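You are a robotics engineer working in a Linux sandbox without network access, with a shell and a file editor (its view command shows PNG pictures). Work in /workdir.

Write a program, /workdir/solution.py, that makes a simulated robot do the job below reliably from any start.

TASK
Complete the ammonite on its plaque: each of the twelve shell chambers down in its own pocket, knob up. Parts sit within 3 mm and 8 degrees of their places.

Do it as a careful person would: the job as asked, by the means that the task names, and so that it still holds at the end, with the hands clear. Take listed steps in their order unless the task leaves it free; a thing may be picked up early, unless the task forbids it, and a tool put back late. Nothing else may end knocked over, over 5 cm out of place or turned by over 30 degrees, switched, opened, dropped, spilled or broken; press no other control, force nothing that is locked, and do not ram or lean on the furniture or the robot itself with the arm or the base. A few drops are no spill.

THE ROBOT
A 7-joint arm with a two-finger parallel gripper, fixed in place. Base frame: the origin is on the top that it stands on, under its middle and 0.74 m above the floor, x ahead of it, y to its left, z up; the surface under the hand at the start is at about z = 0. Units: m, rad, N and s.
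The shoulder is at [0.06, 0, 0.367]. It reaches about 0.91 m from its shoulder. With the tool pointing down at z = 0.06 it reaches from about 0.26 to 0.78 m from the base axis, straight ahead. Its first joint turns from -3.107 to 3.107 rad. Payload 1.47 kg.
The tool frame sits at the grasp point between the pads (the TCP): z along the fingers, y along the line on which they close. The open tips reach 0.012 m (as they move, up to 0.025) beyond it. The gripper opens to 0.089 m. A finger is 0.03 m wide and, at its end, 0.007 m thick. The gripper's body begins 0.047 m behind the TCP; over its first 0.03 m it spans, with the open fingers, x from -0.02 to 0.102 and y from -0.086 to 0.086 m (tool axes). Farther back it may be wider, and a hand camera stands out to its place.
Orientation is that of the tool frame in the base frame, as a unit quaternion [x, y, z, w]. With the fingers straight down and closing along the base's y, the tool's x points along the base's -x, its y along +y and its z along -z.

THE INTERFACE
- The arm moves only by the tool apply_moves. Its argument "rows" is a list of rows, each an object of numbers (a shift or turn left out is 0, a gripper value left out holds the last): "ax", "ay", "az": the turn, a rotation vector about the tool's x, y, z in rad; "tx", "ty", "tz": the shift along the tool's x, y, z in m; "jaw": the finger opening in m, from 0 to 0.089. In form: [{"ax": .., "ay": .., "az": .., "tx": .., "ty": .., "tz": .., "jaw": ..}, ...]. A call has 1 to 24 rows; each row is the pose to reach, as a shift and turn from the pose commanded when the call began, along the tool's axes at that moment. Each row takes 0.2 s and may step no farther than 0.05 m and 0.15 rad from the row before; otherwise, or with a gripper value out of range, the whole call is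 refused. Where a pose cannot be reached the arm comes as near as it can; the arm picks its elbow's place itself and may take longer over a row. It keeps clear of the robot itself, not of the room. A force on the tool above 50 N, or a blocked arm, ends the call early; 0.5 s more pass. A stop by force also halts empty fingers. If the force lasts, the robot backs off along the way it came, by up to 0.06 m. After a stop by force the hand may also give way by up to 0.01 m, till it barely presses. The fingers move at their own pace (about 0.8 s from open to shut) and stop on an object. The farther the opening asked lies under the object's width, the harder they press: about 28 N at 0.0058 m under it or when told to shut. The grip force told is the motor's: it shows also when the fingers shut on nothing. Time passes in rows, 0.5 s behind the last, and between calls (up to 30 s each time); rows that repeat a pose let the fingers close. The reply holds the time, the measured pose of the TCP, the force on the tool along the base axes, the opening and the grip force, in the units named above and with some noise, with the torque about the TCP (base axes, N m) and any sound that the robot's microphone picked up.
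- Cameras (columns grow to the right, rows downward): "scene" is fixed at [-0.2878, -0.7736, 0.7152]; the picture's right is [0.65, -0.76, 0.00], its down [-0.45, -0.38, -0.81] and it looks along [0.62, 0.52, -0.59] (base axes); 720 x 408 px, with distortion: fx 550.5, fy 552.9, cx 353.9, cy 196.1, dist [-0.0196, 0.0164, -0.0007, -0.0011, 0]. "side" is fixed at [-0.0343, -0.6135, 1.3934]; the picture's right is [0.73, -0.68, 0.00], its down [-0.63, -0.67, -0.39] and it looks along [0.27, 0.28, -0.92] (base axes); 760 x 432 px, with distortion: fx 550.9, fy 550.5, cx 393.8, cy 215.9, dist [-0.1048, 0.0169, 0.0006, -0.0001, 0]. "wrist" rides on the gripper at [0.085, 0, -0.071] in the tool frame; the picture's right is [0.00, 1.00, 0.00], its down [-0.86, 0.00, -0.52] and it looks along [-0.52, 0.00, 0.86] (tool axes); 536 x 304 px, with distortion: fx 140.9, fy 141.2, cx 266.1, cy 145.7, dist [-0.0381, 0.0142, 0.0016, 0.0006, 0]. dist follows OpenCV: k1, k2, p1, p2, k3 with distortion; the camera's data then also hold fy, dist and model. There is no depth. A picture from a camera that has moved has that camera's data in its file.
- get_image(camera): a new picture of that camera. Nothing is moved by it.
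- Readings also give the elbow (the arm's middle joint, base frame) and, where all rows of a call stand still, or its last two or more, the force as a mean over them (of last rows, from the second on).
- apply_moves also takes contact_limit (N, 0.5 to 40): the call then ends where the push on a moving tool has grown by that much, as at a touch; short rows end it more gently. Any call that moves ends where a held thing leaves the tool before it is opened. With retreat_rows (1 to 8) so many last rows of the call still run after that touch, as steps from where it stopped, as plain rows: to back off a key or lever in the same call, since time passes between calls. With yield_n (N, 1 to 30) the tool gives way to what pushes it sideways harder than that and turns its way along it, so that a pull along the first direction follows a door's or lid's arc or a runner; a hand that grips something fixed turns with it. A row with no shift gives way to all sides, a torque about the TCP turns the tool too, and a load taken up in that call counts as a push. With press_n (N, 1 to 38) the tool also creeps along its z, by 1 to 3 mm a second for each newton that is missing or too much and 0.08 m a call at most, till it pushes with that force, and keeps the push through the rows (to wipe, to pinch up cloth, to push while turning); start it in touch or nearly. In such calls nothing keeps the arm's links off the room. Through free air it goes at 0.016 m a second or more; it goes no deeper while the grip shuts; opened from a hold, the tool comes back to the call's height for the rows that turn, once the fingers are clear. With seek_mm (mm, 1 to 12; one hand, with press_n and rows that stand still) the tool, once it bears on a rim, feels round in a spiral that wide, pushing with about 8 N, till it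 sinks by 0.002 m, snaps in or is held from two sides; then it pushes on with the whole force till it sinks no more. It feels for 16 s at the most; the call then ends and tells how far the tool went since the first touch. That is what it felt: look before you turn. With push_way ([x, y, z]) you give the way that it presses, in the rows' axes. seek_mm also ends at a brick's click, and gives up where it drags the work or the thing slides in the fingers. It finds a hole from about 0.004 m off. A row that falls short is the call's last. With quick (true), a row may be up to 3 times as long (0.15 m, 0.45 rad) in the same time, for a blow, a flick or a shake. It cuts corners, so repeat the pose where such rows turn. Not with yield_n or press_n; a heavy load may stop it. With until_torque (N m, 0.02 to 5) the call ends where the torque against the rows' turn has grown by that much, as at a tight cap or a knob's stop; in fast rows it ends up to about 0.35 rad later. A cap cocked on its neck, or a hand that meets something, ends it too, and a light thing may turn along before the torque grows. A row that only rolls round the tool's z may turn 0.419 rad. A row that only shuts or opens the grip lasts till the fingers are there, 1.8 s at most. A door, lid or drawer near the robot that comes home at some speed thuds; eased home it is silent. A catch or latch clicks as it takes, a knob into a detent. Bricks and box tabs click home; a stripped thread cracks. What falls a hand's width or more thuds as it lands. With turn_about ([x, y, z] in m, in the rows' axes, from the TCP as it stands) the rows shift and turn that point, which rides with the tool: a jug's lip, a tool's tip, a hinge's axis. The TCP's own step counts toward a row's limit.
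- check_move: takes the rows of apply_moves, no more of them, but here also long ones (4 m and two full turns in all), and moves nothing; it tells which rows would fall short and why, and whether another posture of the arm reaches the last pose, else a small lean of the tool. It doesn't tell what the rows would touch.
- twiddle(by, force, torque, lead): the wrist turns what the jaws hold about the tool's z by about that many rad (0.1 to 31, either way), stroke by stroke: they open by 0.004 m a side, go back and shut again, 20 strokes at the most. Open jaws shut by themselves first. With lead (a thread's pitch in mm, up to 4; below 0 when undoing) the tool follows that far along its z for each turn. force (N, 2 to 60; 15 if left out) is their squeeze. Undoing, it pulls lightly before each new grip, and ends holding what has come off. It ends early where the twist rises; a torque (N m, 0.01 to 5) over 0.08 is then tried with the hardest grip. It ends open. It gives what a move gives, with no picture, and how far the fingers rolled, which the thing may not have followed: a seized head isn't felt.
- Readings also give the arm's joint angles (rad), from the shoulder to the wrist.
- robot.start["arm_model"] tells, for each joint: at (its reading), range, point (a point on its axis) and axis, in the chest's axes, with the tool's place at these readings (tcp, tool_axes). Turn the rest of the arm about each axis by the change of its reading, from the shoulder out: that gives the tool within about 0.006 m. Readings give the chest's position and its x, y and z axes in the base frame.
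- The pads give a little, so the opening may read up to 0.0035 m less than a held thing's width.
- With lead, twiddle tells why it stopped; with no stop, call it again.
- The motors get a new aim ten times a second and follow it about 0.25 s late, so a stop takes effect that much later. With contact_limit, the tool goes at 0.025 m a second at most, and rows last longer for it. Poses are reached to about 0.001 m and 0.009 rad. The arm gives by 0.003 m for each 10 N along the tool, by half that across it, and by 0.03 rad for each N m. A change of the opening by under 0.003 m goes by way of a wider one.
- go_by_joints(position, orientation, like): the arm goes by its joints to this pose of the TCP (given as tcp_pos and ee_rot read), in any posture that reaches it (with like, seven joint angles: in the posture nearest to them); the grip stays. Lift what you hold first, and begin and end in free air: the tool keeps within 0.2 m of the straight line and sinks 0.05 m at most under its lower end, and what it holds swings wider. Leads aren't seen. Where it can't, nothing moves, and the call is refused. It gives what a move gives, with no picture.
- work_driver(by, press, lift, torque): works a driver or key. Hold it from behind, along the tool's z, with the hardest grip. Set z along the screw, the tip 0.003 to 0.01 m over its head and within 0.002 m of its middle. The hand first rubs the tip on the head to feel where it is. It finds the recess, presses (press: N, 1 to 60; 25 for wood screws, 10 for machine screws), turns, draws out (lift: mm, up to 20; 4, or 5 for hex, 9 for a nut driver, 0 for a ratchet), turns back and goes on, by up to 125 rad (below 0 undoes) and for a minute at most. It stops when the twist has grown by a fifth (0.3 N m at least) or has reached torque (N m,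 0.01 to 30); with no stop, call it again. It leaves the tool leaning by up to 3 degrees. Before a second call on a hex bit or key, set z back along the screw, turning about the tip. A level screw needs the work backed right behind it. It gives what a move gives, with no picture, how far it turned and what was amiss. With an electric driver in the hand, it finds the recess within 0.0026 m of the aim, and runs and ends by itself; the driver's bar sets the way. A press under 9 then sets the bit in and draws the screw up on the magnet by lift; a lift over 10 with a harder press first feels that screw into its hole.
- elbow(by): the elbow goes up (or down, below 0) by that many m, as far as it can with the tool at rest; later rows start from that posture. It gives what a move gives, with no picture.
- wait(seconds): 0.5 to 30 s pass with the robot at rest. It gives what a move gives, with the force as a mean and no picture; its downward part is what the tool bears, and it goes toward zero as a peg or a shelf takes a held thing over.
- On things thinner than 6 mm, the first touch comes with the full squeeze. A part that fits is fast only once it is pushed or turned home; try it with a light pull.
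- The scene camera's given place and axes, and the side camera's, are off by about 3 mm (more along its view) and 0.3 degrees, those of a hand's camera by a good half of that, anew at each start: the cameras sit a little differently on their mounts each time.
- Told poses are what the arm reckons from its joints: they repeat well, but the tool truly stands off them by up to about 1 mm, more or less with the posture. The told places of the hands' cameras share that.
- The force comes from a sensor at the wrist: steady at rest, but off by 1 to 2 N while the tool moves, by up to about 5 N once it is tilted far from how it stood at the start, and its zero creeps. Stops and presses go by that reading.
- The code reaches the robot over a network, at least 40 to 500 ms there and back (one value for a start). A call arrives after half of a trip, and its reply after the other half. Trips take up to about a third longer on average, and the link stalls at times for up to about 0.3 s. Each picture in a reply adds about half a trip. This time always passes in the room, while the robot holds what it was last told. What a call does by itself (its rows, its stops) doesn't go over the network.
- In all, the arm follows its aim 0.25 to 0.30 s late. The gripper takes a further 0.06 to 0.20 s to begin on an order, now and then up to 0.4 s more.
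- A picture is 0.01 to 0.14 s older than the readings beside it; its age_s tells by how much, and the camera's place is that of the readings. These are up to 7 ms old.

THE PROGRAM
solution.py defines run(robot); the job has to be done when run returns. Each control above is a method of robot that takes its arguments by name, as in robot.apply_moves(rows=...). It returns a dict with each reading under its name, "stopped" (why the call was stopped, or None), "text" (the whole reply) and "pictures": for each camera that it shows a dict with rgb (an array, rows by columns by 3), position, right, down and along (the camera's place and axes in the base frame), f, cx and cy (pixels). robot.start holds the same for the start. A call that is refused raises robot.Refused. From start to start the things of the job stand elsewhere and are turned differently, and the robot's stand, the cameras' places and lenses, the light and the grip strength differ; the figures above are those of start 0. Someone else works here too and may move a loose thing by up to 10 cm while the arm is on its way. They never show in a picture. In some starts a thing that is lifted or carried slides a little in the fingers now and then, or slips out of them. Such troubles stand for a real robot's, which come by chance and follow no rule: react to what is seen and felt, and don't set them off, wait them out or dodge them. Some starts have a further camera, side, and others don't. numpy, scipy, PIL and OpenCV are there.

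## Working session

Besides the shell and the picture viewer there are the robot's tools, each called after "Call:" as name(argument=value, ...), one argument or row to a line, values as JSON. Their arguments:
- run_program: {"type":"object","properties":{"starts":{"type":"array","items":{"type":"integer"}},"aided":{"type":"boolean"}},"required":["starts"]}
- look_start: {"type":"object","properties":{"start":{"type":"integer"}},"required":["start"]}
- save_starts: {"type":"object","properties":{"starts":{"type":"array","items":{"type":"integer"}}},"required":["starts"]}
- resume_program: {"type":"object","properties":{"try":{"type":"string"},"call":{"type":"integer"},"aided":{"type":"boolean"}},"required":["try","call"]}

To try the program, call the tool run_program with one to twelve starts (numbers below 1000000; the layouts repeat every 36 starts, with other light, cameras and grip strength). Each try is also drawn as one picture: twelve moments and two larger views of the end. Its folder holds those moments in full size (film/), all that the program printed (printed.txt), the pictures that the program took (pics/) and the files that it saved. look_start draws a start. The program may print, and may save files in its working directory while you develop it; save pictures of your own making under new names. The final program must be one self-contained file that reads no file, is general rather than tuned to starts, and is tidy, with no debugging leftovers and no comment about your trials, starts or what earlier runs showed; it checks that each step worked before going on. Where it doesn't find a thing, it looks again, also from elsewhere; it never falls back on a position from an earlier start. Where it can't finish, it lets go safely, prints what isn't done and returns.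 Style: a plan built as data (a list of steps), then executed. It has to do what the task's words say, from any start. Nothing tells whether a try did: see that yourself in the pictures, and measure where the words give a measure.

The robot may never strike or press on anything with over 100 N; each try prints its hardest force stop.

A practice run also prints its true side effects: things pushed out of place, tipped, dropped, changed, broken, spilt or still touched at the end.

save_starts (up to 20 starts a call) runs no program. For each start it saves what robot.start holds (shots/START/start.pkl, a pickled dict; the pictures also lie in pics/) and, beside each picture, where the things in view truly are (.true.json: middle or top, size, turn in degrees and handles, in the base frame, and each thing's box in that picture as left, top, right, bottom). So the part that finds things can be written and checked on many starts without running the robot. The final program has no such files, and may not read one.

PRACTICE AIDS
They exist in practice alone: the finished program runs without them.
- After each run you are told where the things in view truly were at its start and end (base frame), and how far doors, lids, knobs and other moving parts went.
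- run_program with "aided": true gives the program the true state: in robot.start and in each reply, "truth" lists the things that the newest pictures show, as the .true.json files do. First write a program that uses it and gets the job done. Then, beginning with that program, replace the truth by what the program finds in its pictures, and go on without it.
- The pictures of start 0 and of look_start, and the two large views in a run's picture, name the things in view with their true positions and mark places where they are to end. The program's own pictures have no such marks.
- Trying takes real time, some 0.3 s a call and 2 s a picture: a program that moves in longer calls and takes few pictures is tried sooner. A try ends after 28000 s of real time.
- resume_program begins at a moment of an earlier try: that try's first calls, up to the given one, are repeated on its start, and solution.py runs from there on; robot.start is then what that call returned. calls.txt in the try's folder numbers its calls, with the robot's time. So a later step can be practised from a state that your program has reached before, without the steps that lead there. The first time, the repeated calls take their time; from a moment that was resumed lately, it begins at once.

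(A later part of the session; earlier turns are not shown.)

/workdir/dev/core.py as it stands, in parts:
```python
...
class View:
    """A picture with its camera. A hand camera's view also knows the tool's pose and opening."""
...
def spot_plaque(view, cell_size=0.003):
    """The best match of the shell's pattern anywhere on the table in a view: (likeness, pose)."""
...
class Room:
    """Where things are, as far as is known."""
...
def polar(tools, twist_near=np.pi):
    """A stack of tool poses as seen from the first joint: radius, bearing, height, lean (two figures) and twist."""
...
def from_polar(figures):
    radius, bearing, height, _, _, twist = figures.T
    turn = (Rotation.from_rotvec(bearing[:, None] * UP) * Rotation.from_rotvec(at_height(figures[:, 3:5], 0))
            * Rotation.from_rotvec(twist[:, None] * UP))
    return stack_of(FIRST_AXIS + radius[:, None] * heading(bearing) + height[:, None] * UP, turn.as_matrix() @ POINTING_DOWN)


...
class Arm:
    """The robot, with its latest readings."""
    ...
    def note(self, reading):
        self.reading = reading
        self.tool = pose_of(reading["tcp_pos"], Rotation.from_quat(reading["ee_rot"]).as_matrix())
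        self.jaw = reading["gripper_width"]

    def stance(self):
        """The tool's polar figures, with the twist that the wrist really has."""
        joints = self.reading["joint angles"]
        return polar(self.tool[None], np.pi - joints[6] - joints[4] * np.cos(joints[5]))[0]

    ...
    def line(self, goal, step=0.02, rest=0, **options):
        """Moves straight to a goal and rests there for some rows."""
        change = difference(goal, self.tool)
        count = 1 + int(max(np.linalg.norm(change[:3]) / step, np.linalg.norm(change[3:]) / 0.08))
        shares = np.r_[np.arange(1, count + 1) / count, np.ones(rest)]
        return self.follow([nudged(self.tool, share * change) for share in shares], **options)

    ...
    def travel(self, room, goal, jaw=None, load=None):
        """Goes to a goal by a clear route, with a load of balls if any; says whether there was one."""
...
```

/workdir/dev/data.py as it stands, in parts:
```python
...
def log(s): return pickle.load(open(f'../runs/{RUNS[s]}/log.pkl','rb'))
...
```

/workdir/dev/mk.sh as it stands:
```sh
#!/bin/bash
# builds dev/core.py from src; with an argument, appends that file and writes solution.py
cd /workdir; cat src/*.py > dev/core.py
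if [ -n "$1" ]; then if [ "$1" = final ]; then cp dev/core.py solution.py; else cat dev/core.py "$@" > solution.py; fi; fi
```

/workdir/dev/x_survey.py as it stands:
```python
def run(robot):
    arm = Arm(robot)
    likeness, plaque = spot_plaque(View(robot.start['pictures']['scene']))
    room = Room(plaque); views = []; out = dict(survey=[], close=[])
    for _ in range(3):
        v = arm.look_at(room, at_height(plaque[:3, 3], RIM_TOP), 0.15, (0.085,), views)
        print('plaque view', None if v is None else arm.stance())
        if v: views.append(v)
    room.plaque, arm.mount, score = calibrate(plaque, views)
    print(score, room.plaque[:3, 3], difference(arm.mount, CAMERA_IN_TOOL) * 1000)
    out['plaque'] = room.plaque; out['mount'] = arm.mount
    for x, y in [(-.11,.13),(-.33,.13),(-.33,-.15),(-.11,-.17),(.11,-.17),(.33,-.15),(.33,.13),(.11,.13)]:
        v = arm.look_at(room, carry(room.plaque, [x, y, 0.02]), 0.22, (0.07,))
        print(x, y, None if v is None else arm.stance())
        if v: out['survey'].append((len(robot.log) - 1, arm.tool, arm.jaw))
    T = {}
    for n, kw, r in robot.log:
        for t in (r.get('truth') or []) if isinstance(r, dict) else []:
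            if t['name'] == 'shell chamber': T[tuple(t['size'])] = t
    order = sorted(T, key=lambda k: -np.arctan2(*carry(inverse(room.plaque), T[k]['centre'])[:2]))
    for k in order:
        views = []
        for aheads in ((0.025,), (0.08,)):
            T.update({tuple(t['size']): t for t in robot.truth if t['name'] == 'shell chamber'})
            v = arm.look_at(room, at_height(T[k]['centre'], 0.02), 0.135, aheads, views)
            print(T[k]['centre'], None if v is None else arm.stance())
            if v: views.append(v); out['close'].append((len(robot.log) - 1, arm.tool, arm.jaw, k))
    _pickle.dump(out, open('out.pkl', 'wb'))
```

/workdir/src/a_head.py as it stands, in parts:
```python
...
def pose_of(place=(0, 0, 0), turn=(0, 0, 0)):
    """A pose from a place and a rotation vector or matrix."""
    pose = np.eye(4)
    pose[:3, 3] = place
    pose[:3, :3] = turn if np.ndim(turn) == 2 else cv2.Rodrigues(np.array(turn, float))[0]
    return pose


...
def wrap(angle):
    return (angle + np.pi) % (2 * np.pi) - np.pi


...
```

Call:
run_program(
  starts=[4],
  aided=true,
)

```text
start 4: the program ran to its end; ended at 98 s after 102 calls; force stops 0; side effects: none; picture: runs/006_start4/film.png
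truly, at the start (base frame, m): shell chamber middle [0.5, -0.346, 0.009], turned 86.0 degrees; shell chamber middle [0.457, 0.175, 0.024], turned -102.0 degrees; shell chamber middle [0.483, 0.089, 0.015], turned 155.0 degrees; shell chamber middle [0.356, -0.484, 0.024], turned -89.0 degrees; shell chamber middle [0.402, 0.042, 0.024], turned 72.0 degrees; shell chamber middle [0.376, -0.342, 0.024], turned 122.0 degrees; shell chamber middle [0.301, 0.218, 0.024], turned -77.0 degrees; shell chamber middle [0.299, -0.4, 0.024], turned 134.0 degrees; shell chamber middle [0.186, 0.046, 0.024], turned -175.0 degrees; shell chamber middle [0.495, -0.246, 0.015], turned -121.0 degrees; shell chamber middle [0.435, -0.488, 0.024], turned 56.0 degrees; shell chamber middle [0.29, 0.05, 0.024], turned -110.0 degrees; orange t-shirt middle [0.36, 0.373, 0.022], its own corners (two of the hem, then the upper outer ends) [[0.336, 0.424, 0.003], [0.366, 0.369, 0.002], [0.298, 0.341, 0.001], [0.475, 0.417, 0.002]], the middle of its top edge [0.395, 0.328, 0.002], 22% lying open; ammonite plaque middle [0.285, -0.15, 0.02], turned -90.0 degrees; fossil project board middle [0.295, -0.15, 0.005], turned -90.0 degrees
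truly, at the end (base frame, m): shell chamber middle [0.5, -0.346, 0.009], turned 86.0 degrees; shell chamber middle [0.457, 0.175, 0.024], turned -102.0 degrees; shell chamber middle [0.483, 0.089, 0.015], turned 155.0 degrees; shell chamber middle [0.356, -0.484, 0.024], turned -89.0 degrees; shell chamber middle [0.402, 0.042, 0.024], turned 72.0 degrees; shell chamber middle [0.376, -0.342, 0.024], turned 122.0 degrees; shell chamber middle [0.301, 0.218, 0.024], turned -77.0 degrees; shell chamber middle [0.299, -0.4, 0.024], turned 134.0 degrees; shell chamber middle [0.186, 0.046, 0.024], turned -175.0 degrees; shell chamber middle [0.495, -0.246, 0.015], turned -121.0 degrees; shell chamber middle [0.435, -0.488, 0.024], turned 56.0 degrees; shell chamber middle [0.29, 0.05, 0.024], turned -110.0 degrees; ammonite plaque middle [0.285, -0.15, 0.02], turned -90.0 degrees; fossil project board middle [0.295, -0.15, 0.005], turned -90.0 degrees; orange t-shirt middle [0.36, 0.373, 0.022], its own corners (two of the hem, then the upper outer ends) [[0.336, 0.424, 0.003], [0.366, 0.369, 0.002], [0.298, 0.341, 0.001], [0.475, 0.417, 0.002]], the middle of its top edge [0.395, 0.328, 0.002], 22% lying open
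plaque view [ 0.27 -0.58  0.11 -0.    0.    5.67]
plaque view [ 0.27 -0.58  0.11 -0.   -0.    4.89]
plaque view [ 0.27 -0.58  0.11 -0.    0.    3.84]
0.960997259853764 [ 0.29 -0.15  0.  ] [-0.03  1.2   1.81 -0.16 -0.17  0.  ]
-0.11 0.13 [ 0.35 -0.14  0.17  0.    0.    3.87]
-0.33 0.13 [ 0.39  0.44  0.17 -0.   -0.    3.86]
-0.33 -0.15 [0.19 1.23 0.17 0.   0.   2.21]
-0.11 -0.17 None
0.11 -0.17 [ 0.26 -1.32  0.17  0.    0.    2.23]
0.33 -0.15 [ 0.48 -1.39  0.17 -0.   -0.01  2.24]
0.33 0.13 [ 0.59 -0.91  0.17  0.    0.    2.25]
0.11 0.13 [ 0.43 -0.6   0.17 -0.   -0.01  2.24]
[0.299, -0.4, 0.024] [ 0.43 -0.93  0.08 -0.    0.    2.17]
[0.299, -0.4, 0.024] [ 0.46 -1.03  0.08 -0.    0.    2.78]
[0.356, -0.484, 0.024] [ 0.51 -0.98  0.08  0.   -0.    2.75]
[0.356, -0.484, 0.024] [ 0.56 -1.02  0.08  0.    0.    3.32]
[0.435, -0.488, 0.024] [ 0.56 -0.93  0.08  0.   -0.    3.34]
[0.435, -0.488, 0.024] [ 0.61 -0.92  0.08 -0.    0.01  3.84]
[0.376, -0.342, 0.024] [ 0.42 -0.92  0.08 -0.   -0.01  3.93]
[0.376, -0.342, 0.024] [ 0.46 -0.84  0.08 -0.    0.    4.38]
[0.5, -0.346, 0.009] [ 0.54 -0.77  0.08 -0.    0.    4.47]
[0.5, -0.346, 0.009] [ 0.56 -0.68  0.08  0.    0.    4.9 ]
[0.495, -0.246, 0.015] [ 0.51 -0.63  0.08 -0.   -0.01  5.  ]
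[0.495, -0.246, 0.015] [ 0.5  -0.52  0.08 -0.    0.    5.42]
[0.483, 0.089, 0.015] [ 0.47  0.11  0.08  0.   -0.    5.51]
[0.483, 0.089, 0.015] [ 0.43  0.19  0.08 -0.   -0.    4.64]
[0.402, 0.042, 0.024] [ 0.33 -0.05  0.08  0.01  0.    4.53]
[0.402, 0.042, 0.024] [ 0.35  0.11  0.08 -0.    0.    4.9 ]
[0.457, 0.175, 0.024] [ 0.45  0.28  0.08 -0.   -0.    5.02]
[0.457, 0.175, 0.024] [ 0.44  0.4   0.08 -0.   -0.    5.42]
[0.301, 0.218, 0.024] [ 0.37  0.61  0.08  0.   -0.    5.54]
[0.301, 0.218, 0.024] [ 0.32  0.72  0.08 -0.   -0.    4.64]
[0.29, 0.05, 0.024] [ 0.22 -0.04  0.08  0.   -0.    4.62]
[0.29, 0.05, 0.024] [ 0.24  0.19  0.08 -0.    0.    4.91]
[0.186, 0.046, 0.024] [ 0.19  0.17  0.08 -0.   -0.    5.86]
[0.186, 0.046, 0.024] [ 0.15  0.34  0.08 -0.01  0.3   3.59]
calls 103 cpu 3
```

```bash
cd /workdir; python - <<'E'
s=open('dev/x_survey.py').read()
s=s.replace("        print('plaque view', None if v is None else arm.stance())\n","")
s=s.replace("        print(x, y, None if v is None else arm.stance())\n","        if v is None: print('no view', x, y)\n")
s=s.replace("            print(T[k]['centre'], None if v is None else arm.stance())\n","            if v is None: print('no view', T[k]['centre'])\n")
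open('dev/x_survey.py','w').write(s)
s=open('dev/rec.py').read()
s=s.replace("[:260]","[:150]")
open('dev/rec.py','w').write(s)
E
dev/mk.sh dev/x_survey.py dev/rec.py
```

```text
(no output)
```

Call:
run_program(
  starts=[3,7,8,10,19,23,28,25,31],
  aided=true,
)

```text
start 3: the program ran to its end; ended at 93 s after 107 calls; force stops 0; side effects: none; picture: runs/007_start3/film.png
truly, at the start (base frame, m): shell chamber middle [0.505, -0.392, 0.008], turned -94.0 degrees; shell chamber middle [0.243, 0.187, 0.024], turned -20.0 degrees; shell chamber middle [0.481, -0.108, 0.019], turned 104.0 degrees; shell chamber middle [0.168, -0.603, 0.019], turned 46.0 degrees; shell chamber middle [0.182, 0.105, 0.024], turned 150.0 degrees; shell chamber middle [0.481, -0.291, 0.02], turned -126.0 degrees; shell chamber middle [0.374, 0.047, 0.024], turned 79.0 degrees; shell chamber middle [0.267, -0.547, 0.024], turned 175.0 degrees; shell chamber middle [0.186, -0.004, 0.024], turned -175.0 degrees; shell chamber middle [0.441, -0.537, 0.024], turned -116.0 degrees; shell chamber middle [0.171, -0.417, 0.024], turned -1.0 degrees; shell chamber middle [0.482, 0.009, 0.021], turned 154.0 degrees; ammonite plaque middle [0.285, -0.2, 0.02], turned -90.0 degrees; fossil project board middle [0.295, -0.2, 0.005], turned -90.0 degrees
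truly, at the end (base frame, m): shell chamber middle [0.505, -0.392, 0.008], turned -94.0 degrees; shell chamber middle [0.243, 0.187, 0.024], turned -20.0 degrees; shell chamber middle [0.481, -0.108, 0.019], turned 104.0 degrees; shell chamber middle [0.168, -0.603, 0.019], turned 46.0 degrees; shell chamber middle [0.182, 0.105, 0.024], turned 150.0 degrees; shell chamber middle [0.481, -0.291, 0.02], turned -126.0 degrees; shell chamber middle [0.374, 0.047, 0.024], turned 79.0 degrees; shell chamber middle [0.267, -0.547, 0.024], turned 175.0 degrees; shell chamber middle [0.186, -0.004, 0.024], turned -175.0 degrees; shell chamber middle [0.441, -0.537, 0.024], turned -116.0 degrees; shell chamber middle [0.168, -0.489, 0.024], turned -8.0 degrees; shell chamber middle [0.482, 0.009, 0.021], turned 154.0 degrees; ammonite plaque middle [0.285, -0.2, 0.02], turned -90.0 degrees; fossil project board middle [0.295, -0.2, 0.005], turned -90.0 degrees; orange t-shirt middle [0.36, 0.323, 0.022], its own corners (two of the hem, then the upper outer ends) [[0.336, 0.374, 0.003], [0.366, 0.319, 0.002], [0.298, 0.291, 0.001], [0.475, 0.367, 0.002]], the middle of its top edge [0.395, 0.278, 0.002], 22% lying open
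0.46943583462618454 [ 0.29 -0.2   0.  ] [-0.31  0.66  0.98 -0.02 -0.07 -0.01]
  [94] check: would fall short: row 2 (row 2: the arm would meet the robot's body; short by 0.01 m and 0.017 rad; another posture of the arm reaches the last pose)
  [95] check: would fall short: row 16, 17, 18, 19, 20, 21, 22, 23, 24 (row 16: the arm would meet the robot's body; short by 0.001 m and 2.286 rad; another posture
calls 108 cpu 3

start 7: the program ran to its end; ended at 107 s after 107 calls; force stops 0; side effects: none; picture: runs/007_start7/film.png
truly, at the start (base frame, m): shell chamber middle [0.166, -0.666, 0.011], turned -155.0 degrees; shell chamber middle [0.368, 0.027, 0.024], turned 105.0 degrees; shell chamber middle [0.428, -0.041, 0.024], turned -105.0 degrees; shell chamber middle [0.077, -0.348, 0.015], turned -111.0 degrees; shell chamber middle [0.254, 0.117, 0.024], turned -153.0 degrees; shell chamber middle [0.533, -0.288, 0.015], turned -94.0 degrees; shell chamber middle [0.408, 0.113, 0.024], turned -154.0 degrees; shell chamber middle [0.023, -0.47, 0.015], turned 29.0 degrees; shell chamber middle [0.186, -0.054, 0.024], turned -175.0 degrees; shell chamber middle [0.335, -0.422, 0.024], turned 80.0 degrees; shell chamber middle [0.491, -0.55, 0.019], turned 162.0 degrees; shell chamber middle [0.489, -0.147, 0.019], turned -64.0 degrees; ammonite plaque middle [0.285, -0.25, 0.02], turned -90.0 degrees; fossil project board middle [0.295, -0.25, 0.005], turned -90.0 degrees
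truly, at the end (base frame, m): shell chamber middle [0.166, -0.666, 0.011], turned -155.0 degrees; shell chamber middle [0.368, 0.027, 0.024], turned 105.0 degrees; shell chamber middle [0.428, -0.041, 0.024], turned -105.0 degrees; shell chamber middle [0.077, -0.348, 0.015], turned -111.0 degrees; shell chamber middle [0.254, 0.117, 0.024], turned -153.0 degrees; shell chamber middle [0.533, -0.288, 0.015], turned -94.0 degrees; shell chamber middle [0.408, 0.113, 0.024], turned -154.0 degrees; shell chamber middle [0.023, -0.47, 0.015], turned 29.0 degrees; shell chamber middle [0.186, -0.054, 0.024], turned -175.0 degrees; shell chamber middle [0.335, -0.422, 0.024], turned 80.0 degrees; shell chamber middle [0.491, -0.55, 0.019], turned 162.0 degrees; shell chamber middle [0.489, -0.147, 0.019], turned -64.0 degrees; ammonite plaque middle [0.285, -0.25, 0.02], turned -90.0 degrees; fossil project board middle [0.295, -0.25, 0.005], turned -90.0 degrees; orange t-shirt middle [0.36, 0.273, 0.022], its own corners (two of the hem, then the upper outer ends) [[0.337, 0.324, 0.003], [0.366, 0.269, 0.002], [0.298, 0.241, 0.001], [0.475, 0.317, 0.002]], the middle of its top edge [0.395, 0.228, 0.002], 22% lying open
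0.2945932154350081 [ 0.29 -0.26 -0.  ] [-0.36 -0.18 -1.13  0.07 -0.03  0.  ]
  [100] check: would fall short: row 8 (row 8: joint 4, 7 at its end (1 is at the shoulder); short by 0.016 m and 0.105 rad; another posture of the arm reaches the l
  [101] check: would fall short: row 9, 10, 11 (row 9: joint 4, 7 at its end (1 is at the shoulder); short by 0.016 m and 0.105 rad; another posture of the arm reach
calls 108 cpu 3

start 8: the program ran to its end; ended at 107 s after 105 calls; force stops 0; side effects: none; picture: runs/007_start8/film.png
truly, at the start (base frame, m): shell chamber middle [0.398, -0.679, 0.024], turned -145.0 degrees; shell chamber middle [0.228, 0.125, 0.009], turned -17.0 degrees; shell chamber middle [0.462, -0.156, 0.024], turned -20.0 degrees; shell chamber middle [-0.005, -0.475, 0.015], turned -111.0 degrees; shell chamber middle [0.284, 0.0, 0.024], turned 97.0 degrees; shell chamber middle [0.263, -0.472, 0.024], turned -121.0 degrees; shell chamber middle [0.428, 0.014, 0.024], turned -9.0 degrees; shell chamber middle [0.173, -0.542, 0.024], turned 14.0 degrees; shell chamber middle [0.307, 0.062, 0.024], turned -90.0 degrees; shell chamber middle [0.462, -0.375, 0.024], turned 29.0 degrees; shell chamber middle [0.373, -0.53, 0.024], turned -168.0 degrees; shell chamber middle [0.295, -0.11, 0.024], turned -159.0 degrees; ammonite plaque middle [0.285, -0.3, 0.02], turned -90.0 degrees; fossil project board middle [0.295, -0.3, 0.005], turned -90.0 degrees
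truly, at the end (base frame, m): shell chamber middle [0.398, -0.679, 0.024], turned -145.0 degrees; shell chamber middle [0.228, 0.125, 0.009], turned -17.0 degrees; shell chamber middle [0.462, -0.156, 0.024], turned -20.0 degrees; shell chamber middle [-0.005, -0.475, 0.015], turned -111.0 degrees; shell chamber middle [0.284, 0.0, 0.024], turned 97.0 degrees; shell chamber middle [0.263, -0.472, 0.024], turned -121.0 degrees; shell chamber middle [0.428, 0.014, 0.024], turned -9.0 degrees; shell chamber middle [0.173, -0.542, 0.024], turned 14.0 degrees; shell chamber middle [0.307, 0.062, 0.024], turned -90.0 degrees; shell chamber middle [0.462, -0.375, 0.024], turned 29.0 degrees; shell chamber middle [0.373, -0.53, 0.024], turned -168.0 degrees; shell chamber middle [0.295, -0.11, 0.024], turned -159.0 degrees; orange t-shirt middle [0.36, 0.223, 0.022], its own corners (two of the hem, then the upper outer ends) [[0.337, 0.273, 0.003], [0.366, 0.219, 0.002], [0.298, 0.191, 0.001], [0.475, 0.267, 0.002]], the middle of its top edge [0.395, 0.178, 0.002], 22% lying open; teal shorts middle [0.114, 0.405, 0.018], its own corners (two of the hem, then the upper outer ends) [[0.058, 0.414, 0.001], [0.155, 0.421, 0.001], [0.228, 0.413, 0.002], [0.158, 0.379, 0.001]], the middle of its top edge [0.232, 0.352, 0.006], 41% lying open; ammonite plaque middle [0.285, -0.3, 0.02], turned -90.0 degrees; fossil project board middle [0.295, -0.3, 0.005], turned -90.0 degrees
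0.9615097357388163 [ 0.29 -0.3  -0.  ] [-1.38  1.79 -0.47 -0.41 -0.76 -0.05]
calls 106 cpu 3

start 10: the program ran to its end; ended at 87 s after 105 calls; force stops 0; side effects: none; picture: runs/007_start10/film.png
truly, at the start (base frame, m): shell chamber middle [0.215, -0.654, 0.024], turned 27.0 degrees; shell chamber middle [0.381, 0.006, 0.024], turned -150.0 degrees; shell chamber middle [0.501, -0.237, 0.011], turned 25.0 degrees; shell chamber middle [0.459, -0.446, 0.024], turned -167.0 degrees; shell chamber middle [0.315, -0.149, 0.024], turned 80.0 degrees; shell chamber middle [0.448, -0.557, 0.024], turned -158.0 degrees; shell chamber middle [0.452, -0.14, 0.024], turned -40.0 degrees; shell chamber middle [0.143, -0.637, 0.024], turned 142.0 degrees; shell chamber middle [0.23, -0.134, 0.024], turned 51.0 degrees; shell chamber middle [0.292, -0.55, 0.024], turned 60.0 degrees; shell chamber middle [0.214, -0.742, 0.024], turned 70.0 degrees; shell chamber middle [0.266, 0.012, 0.024], turned -8.0 degrees; ammonite plaque middle [0.285, -0.35, 0.02], turned -90.0 degrees; fossil project board middle [0.295, -0.35, 0.005], turned -90.0 degrees
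truly, at the end (base frame, m): shell chamber middle [0.215, -0.654, 0.024], turned 27.0 degrees; shell chamber middle [0.381, 0.006, 0.024], turned -150.0 degrees; shell chamber middle [0.501, -0.237, 0.011], turned 25.0 degrees; shell chamber middle [0.459, -0.446, 0.024], turned -167.0 degrees; shell chamber middle [0.315, -0.149, 0.024], turned 80.0 degrees; shell chamber middle [0.448, -0.557, 0.024], turned -158.0 degrees; shell chamber middle [0.452, -0.14, 0.024], turned -40.0 degrees; shell chamber middle [0.143, -0.637, 0.024], turned 142.0 degrees; shell chamber middle [0.23, -0.134, 0.024], turned 51.0 degrees; shell chamber middle [0.292, -0.55, 0.024], turned 60.0 degrees; shell chamber middle [0.214, -0.742, 0.024], turned 70.0 degrees; shell chamber middle [0.266, 0.012, 0.024], turned -8.0 degrees; ammonite plaque middle [0.285, -0.35, 0.02], turned -90.0 degrees; fossil project board middle [0.295, -0.35, 0.005], turned -90.0 degrees; orange t-shirt middle [0.36, 0.173, 0.022], its own corners (two of the hem, then the upper outer ends) [[0.337, 0.224, 0.003], [0.366, 0.169, 0.002], [0.298, 0.141, 0.001], [0.475, 0.217, 0.002]], the middle of its top edge [0.395, 0.128, 0.002], 22% lying open
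0.9624937323214098 [ 0.29 -0.35  0.  ] [-0.92  0.67  1.6  -0.74  0.03 -0.02]
calls 106 cpu 2

start 19: the program ran to its end; ended at 136 s after 118 calls; force stops 0; side effects: none; picture: runs/007_start19/film.png
truly, at the start (base frame, m): shell chamber middle [0.095, -0.34, 0.011], turned 50.0 degrees; shell chamber middle [0.375, 0.134, 0.024], turned 133.0 degrees; shell chamber middle [0.343, 0.084, 0.024], turned -178.0 degrees; shell chamber middle [0.224, -0.506, 0.024], turned 97.0 degrees; shell chamber middle [0.24, 0.053, 0.024], turned -3.0 degrees; shell chamber middle [0.114, -0.465, 0.021], turned 43.0 degrees; shell chamber middle [0.48, -0.137, 0.02], turned 89.0 degrees; shell chamber middle [0.115, -0.571, 0.021], turned 90.0 degrees; shell chamber middle [0.305, -0.068, 0.024], turned -79.0 degrees; shell chamber middle [0.336, -0.654, 0.021], turned 20.0 degrees; shell chamber middle [0.446, -0.59, 0.024], turned -108.0 degrees; shell chamber middle [0.497, 0.001, 0.018], turned -120.0 degrees; ammonite plaque middle [0.285, -0.25, 0.02], turned -90.0 degrees
truly, at the end (base frame, m): shell chamber middle [0.095, -0.34, 0.011], turned 50.0 degrees; shell chamber middle [0.375, 0.134, 0.024], turned 133.0 degrees; shell chamber middle [0.343, 0.084, 0.024], turned -178.0 degrees; shell chamber middle [0.224, -0.506, 0.024], turned 97.0 degrees; shell chamber middle [0.24, 0.053, 0.024], turned -3.0 degrees; shell chamber middle [0.114, -0.465, 0.021], turned 43.0 degrees; shell chamber middle [0.48, -0.137, 0.02], turned 89.0 degrees; shell chamber middle [0.115, -0.571, 0.021], turned 90.0 degrees; shell chamber middle [0.305, -0.068, 0.024], turned -79.0 degrees; shell chamber middle [0.336, -0.654, 0.021], turned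 20.0 degrees; shell chamber middle [0.446, -0.59, 0.024], turned -108.0 degrees; shell chamber middle [0.497, 0.001, 0.018], turned -120.0 degrees; orange t-shirt middle [0.36, 0.273, 0.022], its own corners (two of the hem, then the upper outer ends) [[0.337, 0.324, 0.003], [0.366, 0.269, 0.002], [0.298, 0.241, 0.001], [0.475, 0.317, 0.002]], the middle of its top edge [0.395, 0.228, 0.002], 22% lying open; ammonite plaque middle [0.285, -0.25, 0.02], turned -90.0 degrees; fossil project board middle [0.295, -0.25, 0.005], turned -90.0 degrees; teal shorts middle [0.114, 0.455, 0.018], its own corners (two of the hem, then the upper outer ends) [[0.058, 0.464, 0.001], [0.155, 0.471, 0.001], [0.228, 0.463, 0.002], [0.158, 0.429, 0.001]], the middle of its top edge [0.232, 0.402, 0.006], 41% lying open
0.9666208722172545 [ 0.29 -0.25  0.  ] [-0.08  0.81  2.41 -0.43  0.43 -0.02]
  [61] check: would fall short: row 14, 15 (row 14: joint 7 at its end (1 is at the shoulder); short by 0.002 m and 0.349 rad; another posture of the arm reaches th
  [101] check: would fall short: row 1, 2, 3 (row 1: the arm would meet the robot's body; short by 0.009 m and 0.035 rad; another posture of the arm reaches the last
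  [102] check: would fall short: row 10 (row 10: the arm would meet the robot's body; short by 0.009 m and 0.105 rad; another posture of the arm reaches the last pos
  [103] check: would fall short: row 7, 8, 9, 10, 11, 12, 13, 14, 15, 16, 17, 18, 19 (row 7: the arm would meet the robot's body; short by 0.005 m and 0.07 rad; anot
  [104] check: would fall short: row 4, 5, 6, 7 (row 4: the arm would meet the robot's body; short by 0.007 m and 0.052 rad; another posture of the arm reaches the l
  [105] check: would fall short: row 18, 19, 20, 21 (row 18: the arm would meet the robot's body; short by 0.009 m and 0.157 rad; another posture of the arm reaches 
  [109] check: would fall short: row 2, 3, 4, 5 (row 2: the arm would meet the robot's body; short by 0.008 m and 0.07 rad; another posture of the arm reaches the la
  [110] check: would fall short: row 4, 5, 6, 7, 8, 9, 10, 11, 12 (row 4: the arm would meet the robot's body; short by 0.004 m and 0.087 rad; another posture of the
  [111] check: would fall short: row 6, 7, 8, 9, 10, 11, 12, 13, 14, 15, 16, 17, 18, 19 (row 6: the arm would meet the robot's body; short by 0.004 m and 0.105 rad; 
  [112] check: would fall short: row 5, 6, 7, 8, 9, 10, 11, 12, 13 (row 5: the arm would meet the robot's body; short by 0.006 m and 0.209 rad; another posture of th
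  [113] check: would fall short: row 5, 6, 7, 8, 9, 10, 11, 12, 13, 14, 15, 16 (row 5: the arm would meet the robot's body; short by 0.002 m and 0.087 rad; another p
  [114] check: would fall short: row 2, 3, 4, 5, 6, 7 (row 2: the arm would meet the robot's body; short by 0.005 m and 0.035 rad; another posture of the arm reaches
  [115] check: would fall short: row 6, 7, 8, 9, 10, 11, 12, 13, 14, 15, 16, 17, 18, 19 (row 6: the arm would meet the robot's body; short by 0.001 m and 0.105 rad; 
calls 119 cpu 3

start 23: the program ran to its end; ended at 103 s after 107 calls; force stops 0; side effects: none; picture: runs/007_start23/film.png
truly, at the start (base frame, m): shell chamber middle [0.466, -0.39, 0.024], turned -171.0 degrees; shell chamber middle [0.485, -0.179, 0.015], turned -130.0 degrees; shell chamber middle [0.443, 0.049, 0.024], turned -136.0 degrees; shell chamber middle [0.5, -0.315, 0.013], turned 94.0 degrees; shell chamber middle [0.374, 0.025, 0.024], turned 105.0 degrees; shell chamber middle [0.543, -0.253, 0.015], turned 33.0 degrees; shell chamber middle [0.452, -0.094, 0.024], turned 12.0 degrees; shell chamber middle [0.203, -0.61, 0.024], turned -9.0 degrees; shell chamber middle [0.186, -0.054, 0.024], turned -175.0 degrees; shell chamber middle [0.417, -0.466, 0.024], turned 47.0 degrees; shell chamber middle [0.421, -0.573, 0.024], turned 50.0 degrees; shell chamber middle [0.337, 0.118, 0.024], turned -89.0 degrees; ammonite plaque middle [0.285, -0.25, 0.02], turned -90.0 degrees; fossil project board middle [0.295, -0.25, 0.005], turned -90.0 degrees
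truly, at the end (base frame, m): shell chamber middle [0.466, -0.39, 0.024], turned -171.0 degrees; shell chamber middle [0.485, -0.179, 0.015], turned -130.0 degrees; shell chamber middle [0.443, 0.049, 0.024], turned -136.0 degrees; shell chamber middle [0.5, -0.315, 0.013], turned 94.0 degrees; shell chamber middle [0.374, 0.025, 0.024], turned 105.0 degrees; shell chamber middle [0.543, -0.253, 0.015], turned 33.0 degrees; shell chamber middle [0.452, -0.094, 0.024], turned 12.0 degrees; shell chamber middle [0.203, -0.61, 0.024], turned -9.0 degrees; shell chamber middle [0.186, -0.054, 0.024], turned -175.0 degrees; shell chamber middle [0.417, -0.466, 0.024], turned 47.0 degrees; shell chamber middle [0.421, -0.573, 0.024], turned 50.0 degrees; shell chamber middle [0.337, 0.118, 0.024], turned -89.0 degrees; ammonite plaque middle [0.285, -0.25, 0.02], turned -90.0 degrees; fossil project board middle [0.295, -0.25, 0.005], turned -90.0 degrees; orange t-shirt middle [0.36, 0.273, 0.022], its own corners (two of the hem, then the upper outer ends) [[0.337, 0.323, 0.003], [0.366, 0.269, 0.002], [0.298, 0.241, 0.001], [0.475, 0.317, 0.002]], the middle of its top edge [0.395, 0.228, 0.002], 22% lying open
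0.2727011447122454 [ 0.29 -0.26  0.  ] [-0.7   0.79  1.22 -0.03  0.03 -0.02]
  [100] check: would fall short: row 9 (row 9: joint 4, 7 at its end (1 is at the shoulder); short by 0.007 m and 0.035 rad; another posture of the arm reaches the l
  [101] check: would fall short: row 11, 12 (row 11: joint 4, 7 at its end (1 is at the shoulder); short by 0.005 m and 0.035 rad; another posture of the arm reaches
calls 108 cpu 3

start 28: the program ran to its end; ended at 101 s after 107 calls; force stops 0; side effects: none; picture: runs/007_start28/film.png
truly, at the start (base frame, m): shell chamber middle [0.729, 0.255, 0.024], turned -116.0 degrees; shell chamber middle [-0.07, 0.242, 0.013], turned 76.0 degrees; shell chamber middle [0.416, 0.442, 0.024], turned -99.0 degrees; shell chamber middle [0.563, 0.478, 0.019], turned -20.0 degrees; shell chamber middle [0.158, 0.275, 0.024], turned 60.0 degrees; shell chamber middle [0.571, 0.362, 0.024], turned 98.0 degrees; shell chamber middle [0.111, 0.423, 0.024], turned 43.0 degrees; shell chamber middle [0.755, 0.335, 0.02], turned -159.0 degrees; shell chamber middle [0.424, 0.066, 0.015], turned 23.0 degrees; shell chamber middle [0.583, 0.138, 0.024], turned -1.0 degrees; shell chamber middle [0.666, 0.265, 0.024], turned 87.0 degrees; shell chamber middle [0.019, 0.312, 0.024], turned -82.0 degrees; ammonite plaque middle [0.35, 0.285, 0.02], turned 0.0 degrees; fossil project board middle [0.35, 0.295, 0.005], turned 0.0 degrees
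truly, at the end (base frame, m): shell chamber middle [0.729, 0.255, 0.024], turned -116.0 degrees; shell chamber middle [-0.07, 0.242, 0.013], turned 76.0 degrees; shell chamber middle [0.416, 0.442, 0.024], turned -99.0 degrees; shell chamber middle [0.563, 0.478, 0.019], turned -20.0 degrees; shell chamber middle [0.158, 0.275, 0.024], turned 60.0 degrees; shell chamber middle [0.571, 0.362, 0.024], turned 98.0 degrees; shell chamber middle [0.111, 0.423, 0.024], turned 43.0 degrees; shell chamber middle [0.755, 0.335, 0.02], turned -159.0 degrees; shell chamber middle [0.424, 0.066, 0.015], turned 23.0 degrees; shell chamber middle [0.583, 0.138, 0.024], turned -1.0 degrees; shell chamber middle [0.666, 0.265, 0.024], turned 87.0 degrees; shell chamber middle [0.019, 0.312, 0.024], turned -82.0 degrees; orange t-shirt middle [-0.173, 0.36, 0.022], its own corners (two of the hem, then the upper outer ends) [[-0.223, 0.337, 0.003], [-0.169, 0.366, 0.002], [-0.141, 0.298, 0.001], [-0.217, 0.475, 0.002]], the middle of its top edge [-0.128, 0.395, 0.002], 22% lying open; teal shorts middle [-0.355, 0.114, 0.018], its own corners (two of the hem, then the upper outer ends) [[-0.364, 0.058, 0.001], [-0.371, 0.155, 0.001], [-0.363, 0.229, 0.002], [-0.329, 0.158, 0.001]], the middle of its top edge [-0.302, 0.233, 0.006], 41% lying open; ammonite plaque middle [0.35, 0.285, 0.02], turned 0.0 degrees
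0.9670491109391091 [ 0.35  0.29 -0.  ] [ 0.81  0.79 -1.72  0.52 -0.42 -0.02]
  [101] check: would fall short: row 19 (row 19: the arm would meet the robot's body; short by 0.022 m and 0.07 rad; another posture of the arm reaches the last pose
calls 108 cpu 3

start 25: the program ran to its end; ended at 114 s after 165 calls; force stops 0; side effects: none; picture: runs/007_start25/film.png
truly, at the start (base frame, m): shell chamber middle [0.193, -0.306, 0.024], turned -89.0 degrees; shell chamber middle [0.607, -0.455, 0.024], turned -175.0 degrees; shell chamber middle [0.698, -0.462, 0.024], turned -79.0 degrees; shell chamber middle [0.265, -0.461, 0.024], turned -18.0 degrees; shell chamber middle [0.754, -0.182, 0.024], turned 60.0 degrees; shell chamber middle [0.066, -0.385, 0.024], turned 98.0 degrees; shell chamber middle [0.682, -0.32, 0.024], turned 1.0 degrees; shell chamber middle [0.103, -0.283, 0.024], turned -7.0 degrees; shell chamber middle [0.633, -0.228, 0.024], turned 41.0 degrees; shell chamber middle [0.258, -0.31, 0.024], turned -30.0 degrees; shell chamber middle [0.402, -0.472, 0.022], turned -16.0 degrees; shell chamber middle [0.798, -0.29, 0.024], turned 40.0 degrees; ammonite plaque middle [0.45, -0.285, 0.02], turned 180.0 degrees; fossil project board middle [0.45, -0.295, 0.005], turned 180.0 degrees
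truly, at the end (base frame, m): shell chamber middle [0.193, -0.306, 0.024], turned -89.0 degrees; shell chamber middle [0.607, -0.455, 0.024], turned -175.0 degrees; shell chamber middle [0.698, -0.462, 0.024], turned -79.0 degrees; shell chamber middle [0.265, -0.461, 0.024], turned -18.0 degrees; shell chamber middle [0.754, -0.182, 0.024], turned 60.0 degrees; shell chamber middle [0.066, -0.385, 0.024], turned 98.0 degrees; shell chamber middle [0.682, -0.32, 0.024], turned 1.0 degrees; shell chamber middle [0.126, -0.365, 0.024], turned -7.0 degrees; shell chamber middle [0.633, -0.228, 0.024], turned 41.0 degrees; shell chamber middle [0.258, -0.31, 0.024], turned -29.0 degrees; shell chamber middle [0.402, -0.472, 0.022], turned -16.0 degrees; shell chamber middle [0.798, -0.29, 0.024], turned 40.0 degrees; ammonite plaque middle [0.45, -0.285, 0.02], turned -180.0 degrees; fossil project board middle [0.45, -0.295, 0.005], turned -180.0 degrees; orange t-shirt middle [0.973, -0.36, 0.022], its own corners (two of the hem, then the upper outer ends) [[1.023, -0.337, 0.003], [0.969, -0.366, 0.002], [0.941, -0.298, 0.001], [1.017, -0.475, 0.002]], the middle of its top edge [0.928, -0.395, 0.002], 22% lying open; teal shorts middle [1.155, -0.114, 0.018], its own corners (two of the hem, then the upper outer ends) [[1.164, -0.058, 0.001], [1.171, -0.155, 0.001], [1.163, -0.228, 0.002], [1.129, -0.158, 0.001]], the middle of its top edge [1.102, -0.232, 0.006], 41% lying open
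] check: would fall short: row 6, 7, 8, 9, 10, 11 (row 6: joint 1 at its end (1 is at the shoulder); short by 0.003 m and 0.052 rad; another posture of the arm
  [125] check: would fall short: row 9, 10, 11, 12, 13, 14 (row 9: joint 1 at its end (1 is at the shoulder); short by 0.003 m and 0.07 rad; another posture of the a
  [126] check: would fall short: row 12, 13, 14, 15, 16, 17, 18 (row 12: joint 1 at its end (1 is at the shoulder); short by 0.004 m and 0.122 rad; another posture o
  [127] check: would fall short: row 15, 16, 17, 18, 19, 20 (row 15: joint 1 at its end (1 is at the shoulder); short by 0.003 m and 0.105 rad; another posture of th
  [128] check: would fall short: row 3, 4, 5 (row 3: joint 1 at its end (1 is at the shoulder); short by 0.016 m and 0.087 rad; another posture of the arm reaches th
  [129] check: would fall short: row 5, 6, 7 (row 5: joint 1 at its end (1 is at the shoulder); short by 0.014 m and 0.122 rad; another posture of the arm reaches th
  [130] check: would fall short: row 7, 8, 9, 10, 11, 12 (row 7: joint 1 at its end (1 is at the shoulder); short by 0.005 m and 0.07 rad; another posture of the arm
  [131] check: would fall short: row 14 (row 14: joint 1 at its end (1 is at the shoulder); short by 0.004 m and 0.087 rad; another posture of the arm reaches the la
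  [132] check: would fall short: row 17, 18 (row 17: joint 1 at its end (1 is at the shoulder); short by 0.004 m and 0.105 rad; another posture of the arm reaches th
  [136] check: would fall short: row 5, 6, 7, 8, 9 (row 5: joint 1 at its end (1 is at the shoulder); short by 0.006 m and 0.087 rad; another posture of the arm reac
  [140] check: would fall short: row 4, 5 (row 4: joint 1 at its end (1 is at the shoulder); short by 0.008 m and 0.07 rad; another posture of the arm reaches the la
  [141] check: would fall short: row 7, 8 (row 7: joint 1 at its end (1 is at the shoulder); short by 0.006 m and 0.087 rad; another posture of the arm reaches the l
  [142] check: would fall short: row 12, 13, 14, 15 (row 12: joint 1 at its end (1 is at the shoulder); short by 0.002 m and 0.07 rad; another posture of the arm rea
  [143] check: would fall short: row 8, 9 (row 8: joint 1 at its end (1 is at the shoulder); short by 0.007 m and 0.105 rad; another posture of the arm reaches the l
  [147] check: would fall short: row 1, 2, 3, 4, 5, 6, 7 (row 1: joint 1 at its end (1 is at the shoulder); short by 0.013 m and 0.07 rad; another posture of the arm
calls 166 cpu 3

start 31: the program ran to its end; ended at 92 s after 109 calls; force stops 0; side effects: none; picture: runs/007_start31/film.png
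truly, at the start (base frame, m): shell chamber middle [0.483, -0.291, 0.024], turned 157.0 degrees; shell chamber middle [0.285, 0.319, 0.024], turned 85.0 degrees; shell chamber middle [0.465, 0.226, 0.015], turned 117.0 degrees; shell chamber middle [0.709, -0.064, 0.024], turned -56.0 degrees; shell chamber middle [0.235, 0.158, 0.024], turned -65.0 degrees; shell chamber middle [0.602, 0.08, 0.018], turned 149.0 degrees; shell chamber middle [0.28, 0.225, 0.024], turned 162.0 degrees; shell chamber middle [0.65, -0.244, 0.024], turned -21.0 degrees; shell chamber middle [0.17, 0.093, 0.024], turned -130.0 degrees; shell chamber middle [0.312, -0.172, 0.019], turned -163.0 degrees; shell chamber middle [0.74, -0.165, 0.024], turned -168.0 degrees; shell chamber middle [0.132, 0.259, 0.024], turned -86.0 degrees; ammonite plaque middle [0.378, 0.025, 0.02], turned -45.0 degrees; fossil project board middle [0.385, 0.032, 0.005], turned -45.0 degrees
truly, at the end (base frame, m): shell chamber middle [0.483, -0.291, 0.024], turned 157.0 degrees; shell chamber middle [0.285, 0.319, 0.024], turned 85.0 degrees; shell chamber middle [0.465, 0.226, 0.015], turned 117.0 degrees; shell chamber middle [0.709, -0.064, 0.024], turned -56.0 degrees; shell chamber middle [0.235, 0.158, 0.024], turned -65.0 degrees; shell chamber middle [0.602, 0.08, 0.018], turned 149.0 degrees; shell chamber middle [0.28, 0.225, 0.024], turned 162.0 degrees; shell chamber middle [0.65, -0.244, 0.024], turned -21.0 degrees; shell chamber middle [0.17, 0.093, 0.024], turned -130.0 degrees; shell chamber middle [0.312, -0.172, 0.019], turned -163.0 degrees; shell chamber middle [0.74, -0.165, 0.024], turned -168.0 degrees; shell chamber middle [0.132, 0.259, 0.024], turned -86.0 degrees; ammonite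 plaque middle [0.378, 0.025, 0.02], turned -45.0 degrees; fossil project board middle [0.385, 0.032, 0.005], turned -45.0 degrees; orange t-shirt middle [0.061, 0.448, 0.022], its own corners (two of the hem, then the upper outer ends) [[0.009, 0.467, 0.003], [0.068, 0.449, 0.002], [0.041, 0.381, 0.001], [0.112, 0.56, 0.002]], the middle of its top edge [0.118, 0.44, 0.002], 22% lying open
0.22188357814129506 [0.38 0.02 0.  ] [-0.61 -0.05  0.43 -0.01  0.02  0.  ]
  [100] check: would fall short: row 15, 16, 17, 18, 19, 20, 21, 22, 23 (row 15: the arm would meet the robot's body; short by 0.001 m and 2.234 rad; another posture
  [101] check: would fall short: row 3 (row 3: joint 4, 7 at its end (1 is at the shoulder); short by 0.02 m and 0.052 rad; another posture of the arm reaches the la
  [102] check: would fall short: row 15, 16, 17, 18, 19, 20, 21, 22, 23 (row 15: the arm would meet the robot's body; short by 0.001 m and 2.269 rad; another posture
calls 110 cpu 2
```

```bash
cd /workdir/dev; cat >> data.py <<'E'
def rlog(name): return pickle.load(open(f'../runs/{name}/log.pkl','rb'))
def rpose(r): return pose_of(r['tcp_pos'],Rotation.from_quat(r['ee_rot']).as_matrix())
E
python - <<'E'
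from data import *
for s in (25,19):
    L=rlog(f'007_start{s}'); print(s)
    for i,(n,kw,r) in enumerate(L):
        if n in('apply_moves','start') and (L[(i+1)%len(L)][0]!='apply_moves') and (i>60 or i<20): print(i,np.array(r['joint angles']),polar(rpose(r)[None])[0],np.array(r['elbow']))
print([r['text'] for n,kw,r in L if n=='check_move'][-3])
E
grep -n "no view" ../runs/007*/printed.txt
```

```text
25
0 [-1.73 -0.95  1.32  2.3   0.94  1.33  2.24] [ 0.4  -0.17  0.26  0.    0.    0.18] [0.15 0.22 0.55]
2 [-2.62 -1.03  1.89  2.12  1.22  1.05  1.93] [ 0.48 -0.63  0.11  0.   -0.    0.44] [0.31 0.09 0.5 ]
5 [-2.66 -0.94  1.96  2.11  1.13  0.97  0.93] [ 0.48 -0.63  0.11 -0.    0.01  1.48] [0.3  0.07 0.52]
8 [-2.73 -0.81  2.07  2.14  1.01  0.85 -0.07] [ 0.48 -0.63  0.11  0.    0.    2.54] [0.29 0.05 0.55]
11 [-3.06 -1.28  1.78  1.37  1.24  1.43  0.07] [ 0.63 -0.68  0.17 -0.    0.    2.52] [ 0.35 -0.03  0.44]
61 [-2.69 -1.05  1.83  2.48  1.42  1.02  1.  ] [ 0.37 -0.99  0.08  0.   -0.    1.21] [0.32 0.07 0.5 ]
64 [-3.06 -1.72  1.64  2.39  1.72  1.64  0.9 ] [ 0.4  -1.4   0.08 -0.   -0.    1.34] [ 0.35 -0.03  0.32]
79 [-3.02 -1.72  1.57  1.95  1.71  1.63  0.99] [ 0.51 -1.04  0.08 -0.    0.    1.36] [ 0.35 -0.02  0.32]
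94 [-3.06 -1.71  1.54  1.6   1.71  1.61  1.08] [ 0.59 -0.84  0.08  0.    0.    1.39] [ 0.35 -0.03  0.33]
114 [-3.02 -1.73  1.55  1.3   1.9   1.24  1.68] [ 0.72 -0.63  0.09 -0.02 -0.35  0.89] [ 0.35 -0.02  0.32]
117 [-2.96 -1.74  1.6   1.51  1.96  1.25 -0.59] [ 0.68 -0.69  0.08  0.   -0.35  3.06] [0.35 0.   0.32]
120 [-2.95 -1.72  1.58  1.41  1.93  1.25 -0.55] [ 0.7  -0.62  0.09 -0.   -0.35  3.05] [0.35 0.   0.32]
134 [-3.   -1.72  1.46  1.3   1.93  1.34 -2.81] [ 0.73 -0.59  0.13 -0.   -0.35  5.38] [ 0.35 -0.01  0.33]
138 [-2.97 -1.66  1.55  1.24  1.66  1.56 -1.29] [ 0.66 -0.53  0.08 -0.01 -0.    3.9 ] [ 0.36 -0.    0.34]
145 [-3.06 -1.6   1.55  0.99  1.62  1.58 -2.96] [ 0.69 -0.47  0.11  0.01 -0.    5.67] [ 0.36 -0.03  0.36]
149 [-2.95 -1.63  1.66  1.14  1.79  1.18 -1.85] [ 0.75 -0.44  0.1   0.03 -0.35  4.43] [0.36 0.   0.34]
152 [-2.98 -1.64  1.71  0.96  1.71  1.1  -0.39] [ 0.77 -0.37  0.08  0.01 -0.35  3.05] [ 0.36 -0.01  0.34]
155 [-2.49 -1.53  1.69  1.77  1.56  1.44 -0.64] [ 0.56 -0.37  0.08 -0.   -0.    3.05] [0.32 0.14 0.37]
158 [-2.67 -1.54  1.7   1.5   1.53  1.45 -0.02] [ 0.61 -0.37  0.08  0.    0.    2.52] [0.34 0.09 0.37]
161 [-2.71 -1.55  1.71  1.14  1.5   1.46  0.16] [ 0.67 -0.2   0.09  0.    0.    2.48] [0.35 0.07 0.37]
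164 [-2.57 -1.54  1.72  1.49  1.77  1.15  0.41] [ 0.69 -0.27  0.11  0.01 -0.35  2.03] [0.33 0.12 0.37]
19
0 [-1.58  0.21 -0.09  1.99  0.02  0.94  1.46] [ 0.51 -1.67  0.26  0.    0.    1.67] [ 0.05 -0.11  0.64]
2 [-1.08  0.08  0.23  2.73 -0.06  0.34  1.44] [ 0.33 -0.84  0.11 -0.    0.    1.74] [ 0.1  -0.06  0.66]
5 [-0.96  0.07  0.12  2.73 -0.03  0.33  2.46] [ 0.33 -0.84  0.11  0.    0.    0.7 ] [ 0.11 -0.06  0.66]
8 [-1.22  0.08  0.36  2.73 -0.1   0.33  0.42] [ 0.33 -0.84  0.11 -0.   -0.    2.79] [ 0.1  -0.06  0.66]
11 [-0.95 -0.05  0.59  2.6   0.06  0.58  0.32] [ 0.37 -0.36  0.17  0.01  0.    2.78] [ 0.1  -0.01  0.66]
14 [-0.67 -0.14  0.93  2.66  0.21  0.57  0.21] [ 0.35  0.23  0.17  0.   -0.    2.78] [0.08 0.04 0.66]
17 [ 0.37 -0.78  0.61  3.08  0.45  1.12  0.03] [0.14 0.84 0.17 0.01 0.3  2.76] [-0.11 -0.04  0.61]
63 [-1.38  0.84  0.25  1.63 -0.45  0.37 -1.17] [ 0.68 -1.16  0.11 -0.   -0.35  4.61] [ 0.12 -0.25  0.53]
66 [-1.24  1.11  0.29  1.07 -0.31  1.   -1.17] [ 0.69 -1.07  0.08 -0.    0.    4.45] [ 0.17 -0.26  0.45]
69 [-1.2   1.15  0.45  0.96 -0.46  1.12 -2.08] [ 0.7  -0.98  0.11  0.   -0.    5.4 ] [ 0.18 -0.26  0.44]
72 [-1.11  0.63  0.68  2.14 -0.71  0.61 -1.87] [ 0.48 -0.41  0.08  0.    0.    5.5 ] [ 0.18 -0.17  0.58]
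75 [-0.96  0.48  0.58  2.32 -0.59  0.48 -1.06] [ 0.44 -0.33  0.08 -0.    0.    4.63] [ 0.18 -0.13  0.61]
78 [-0.84  0.5   0.65  2.33 -0.66  0.49 -1.15] [ 0.44 -0.14  0.08  0.    0.    4.77] [ 0.2  -0.11  0.6 ]
81 [-0.81  0.55  0.74  2.31 -0.76  0.54 -1.47] [ 0.44 -0.01  0.08 -0.    0.    5.16] [ 0.22 -0.11  0.6 ]
84 [-0.76  0.39  0.86  2.59 -0.8   0.41 -1.32] [ 0.36  0.24  0.08 -0.    0.01  5.05] [ 0.19 -0.07  0.62]
87 [-0.73  0.41  0.95  2.62 -0.92  0.42 -1.61] [ 0.34  0.39  0.08  0.   -0.    5.42] [ 0.2  -0.06  0.62]
90 [-0.96  0.32  0.9   2.7  -0.81  0.34 -1.59] [0.33 0.12 0.08 0.   0.   5.32] [ 0.16 -0.08  0.64]
93 [-1.01  0.31  1.07  2.78 -0.92  0.34 -1.88] [0.3  0.28 0.08 0.   0.   5.68] [ 0.16 -0.07  0.64]
96 [-1.48  0.25  0.92  2.77 -0.76  0.3  -2.09] [ 0.31 -0.38  0.08 -0.01  0.01  5.79] [ 0.11 -0.1   0.64]
99 [-1.94  0.37  1.33  2.89 -1.17  0.39 -0.95] [ 0.26 -0.29  0.08  0.   -0.    4.9 ] [ 0.07 -0.13  0.64]
107 [-1.81  0.53  1.6   2.93 -0.96  0.83 -0.5 ] [ 0.18  0.01  0.09 -0.08  0.29  4.38] [ 0.08 -0.15  0.62]
117 [-1.34  0.38  1.41  2.87 -0.74  0.67  0.07] [ 0.2   0.28  0.08 -0.    0.3   3.59] [ 0.14 -0.1   0.64]
would fall short: row 2, 3, 4, 5, 6, 7 (row 2: the arm would meet the robot's body; short by 0.005 m and 0.035 rad; another posture of the arm reaches the last pose)
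../runs/007_start25/printed.txt:14:no view -0.33 0.13
../runs/007_start25/printed.txt:29:no view [0.066, -0.385, 0.024]
../runs/007_start25/printed.txt:42:no view [0.265, -0.461, 0.024]
../runs/007_start25/printed.txt:55:no view [0.402, -0.472, 0.022]
```

```bash
cd /workdir; cat > dev/x_post.py <<'E'


def run(robot):
    arm = Arm(robot)
    likeness, plaque = spot_plaque(View(robot.start['pictures']['scene']))
    room = Room(plaque)
    def say(t): print(t, 't=%.1f' % arm.reading['clock'], np.array(arm.reading['joint angles']), arm.stance(), np.array(arm.reading['elbow']), arm.reading['stopped'], flush=True)
    def reset():
        c = arm.stance(); c[5] = np.pi + wrap(c[5] - np.pi)
        try: arm.note(robot.go_by_joints(position=arm.tool[:3, 3].tolist(), orientation=Rotation.from_matrix(arm.tool[:3, :3]).as_quat().tolist(), like=[c[1], 0.2, 0, 2.3, 0, 0.65, np.pi - c[5]]))
        except robot.Refused: pass
        say('reset')
    say('start')
    arm.note(robot.elbow(by=0.3)); say('elbow'); print(arm.reading['text'][-200:])
    arm.line(pose_of([*arm.tool[:2, 3], 0.3], arm.tool[:3, :3])); reset(); print(arm.reading['text'][-200:])
    b = polar(plaque[None])[0, 1]
    for i, (r, db, tw) in enumerate([(.3,.6,1),(.55,-.3,5),(.3,.7,5),(.3,-.5,1),(.5,.4,1),(.25,.6,5.5),(.25,-.4,3),(.3,.5,5.8),(.25,-.4,5.8),(.25,.6,3),(.3,0,3)]):
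        ok = arm.travel(room, from_polar(np.array([[r, b + db, 0.1, 0, 0, tw]]))[0]); say(ok)
        if i in (5, 8): arm.note(robot.elbow(by=0.3)); say('elbow')
    reset()
E
dev/mk.sh dev/x_post.py dev/rec.py
```

```text
(no output)
```

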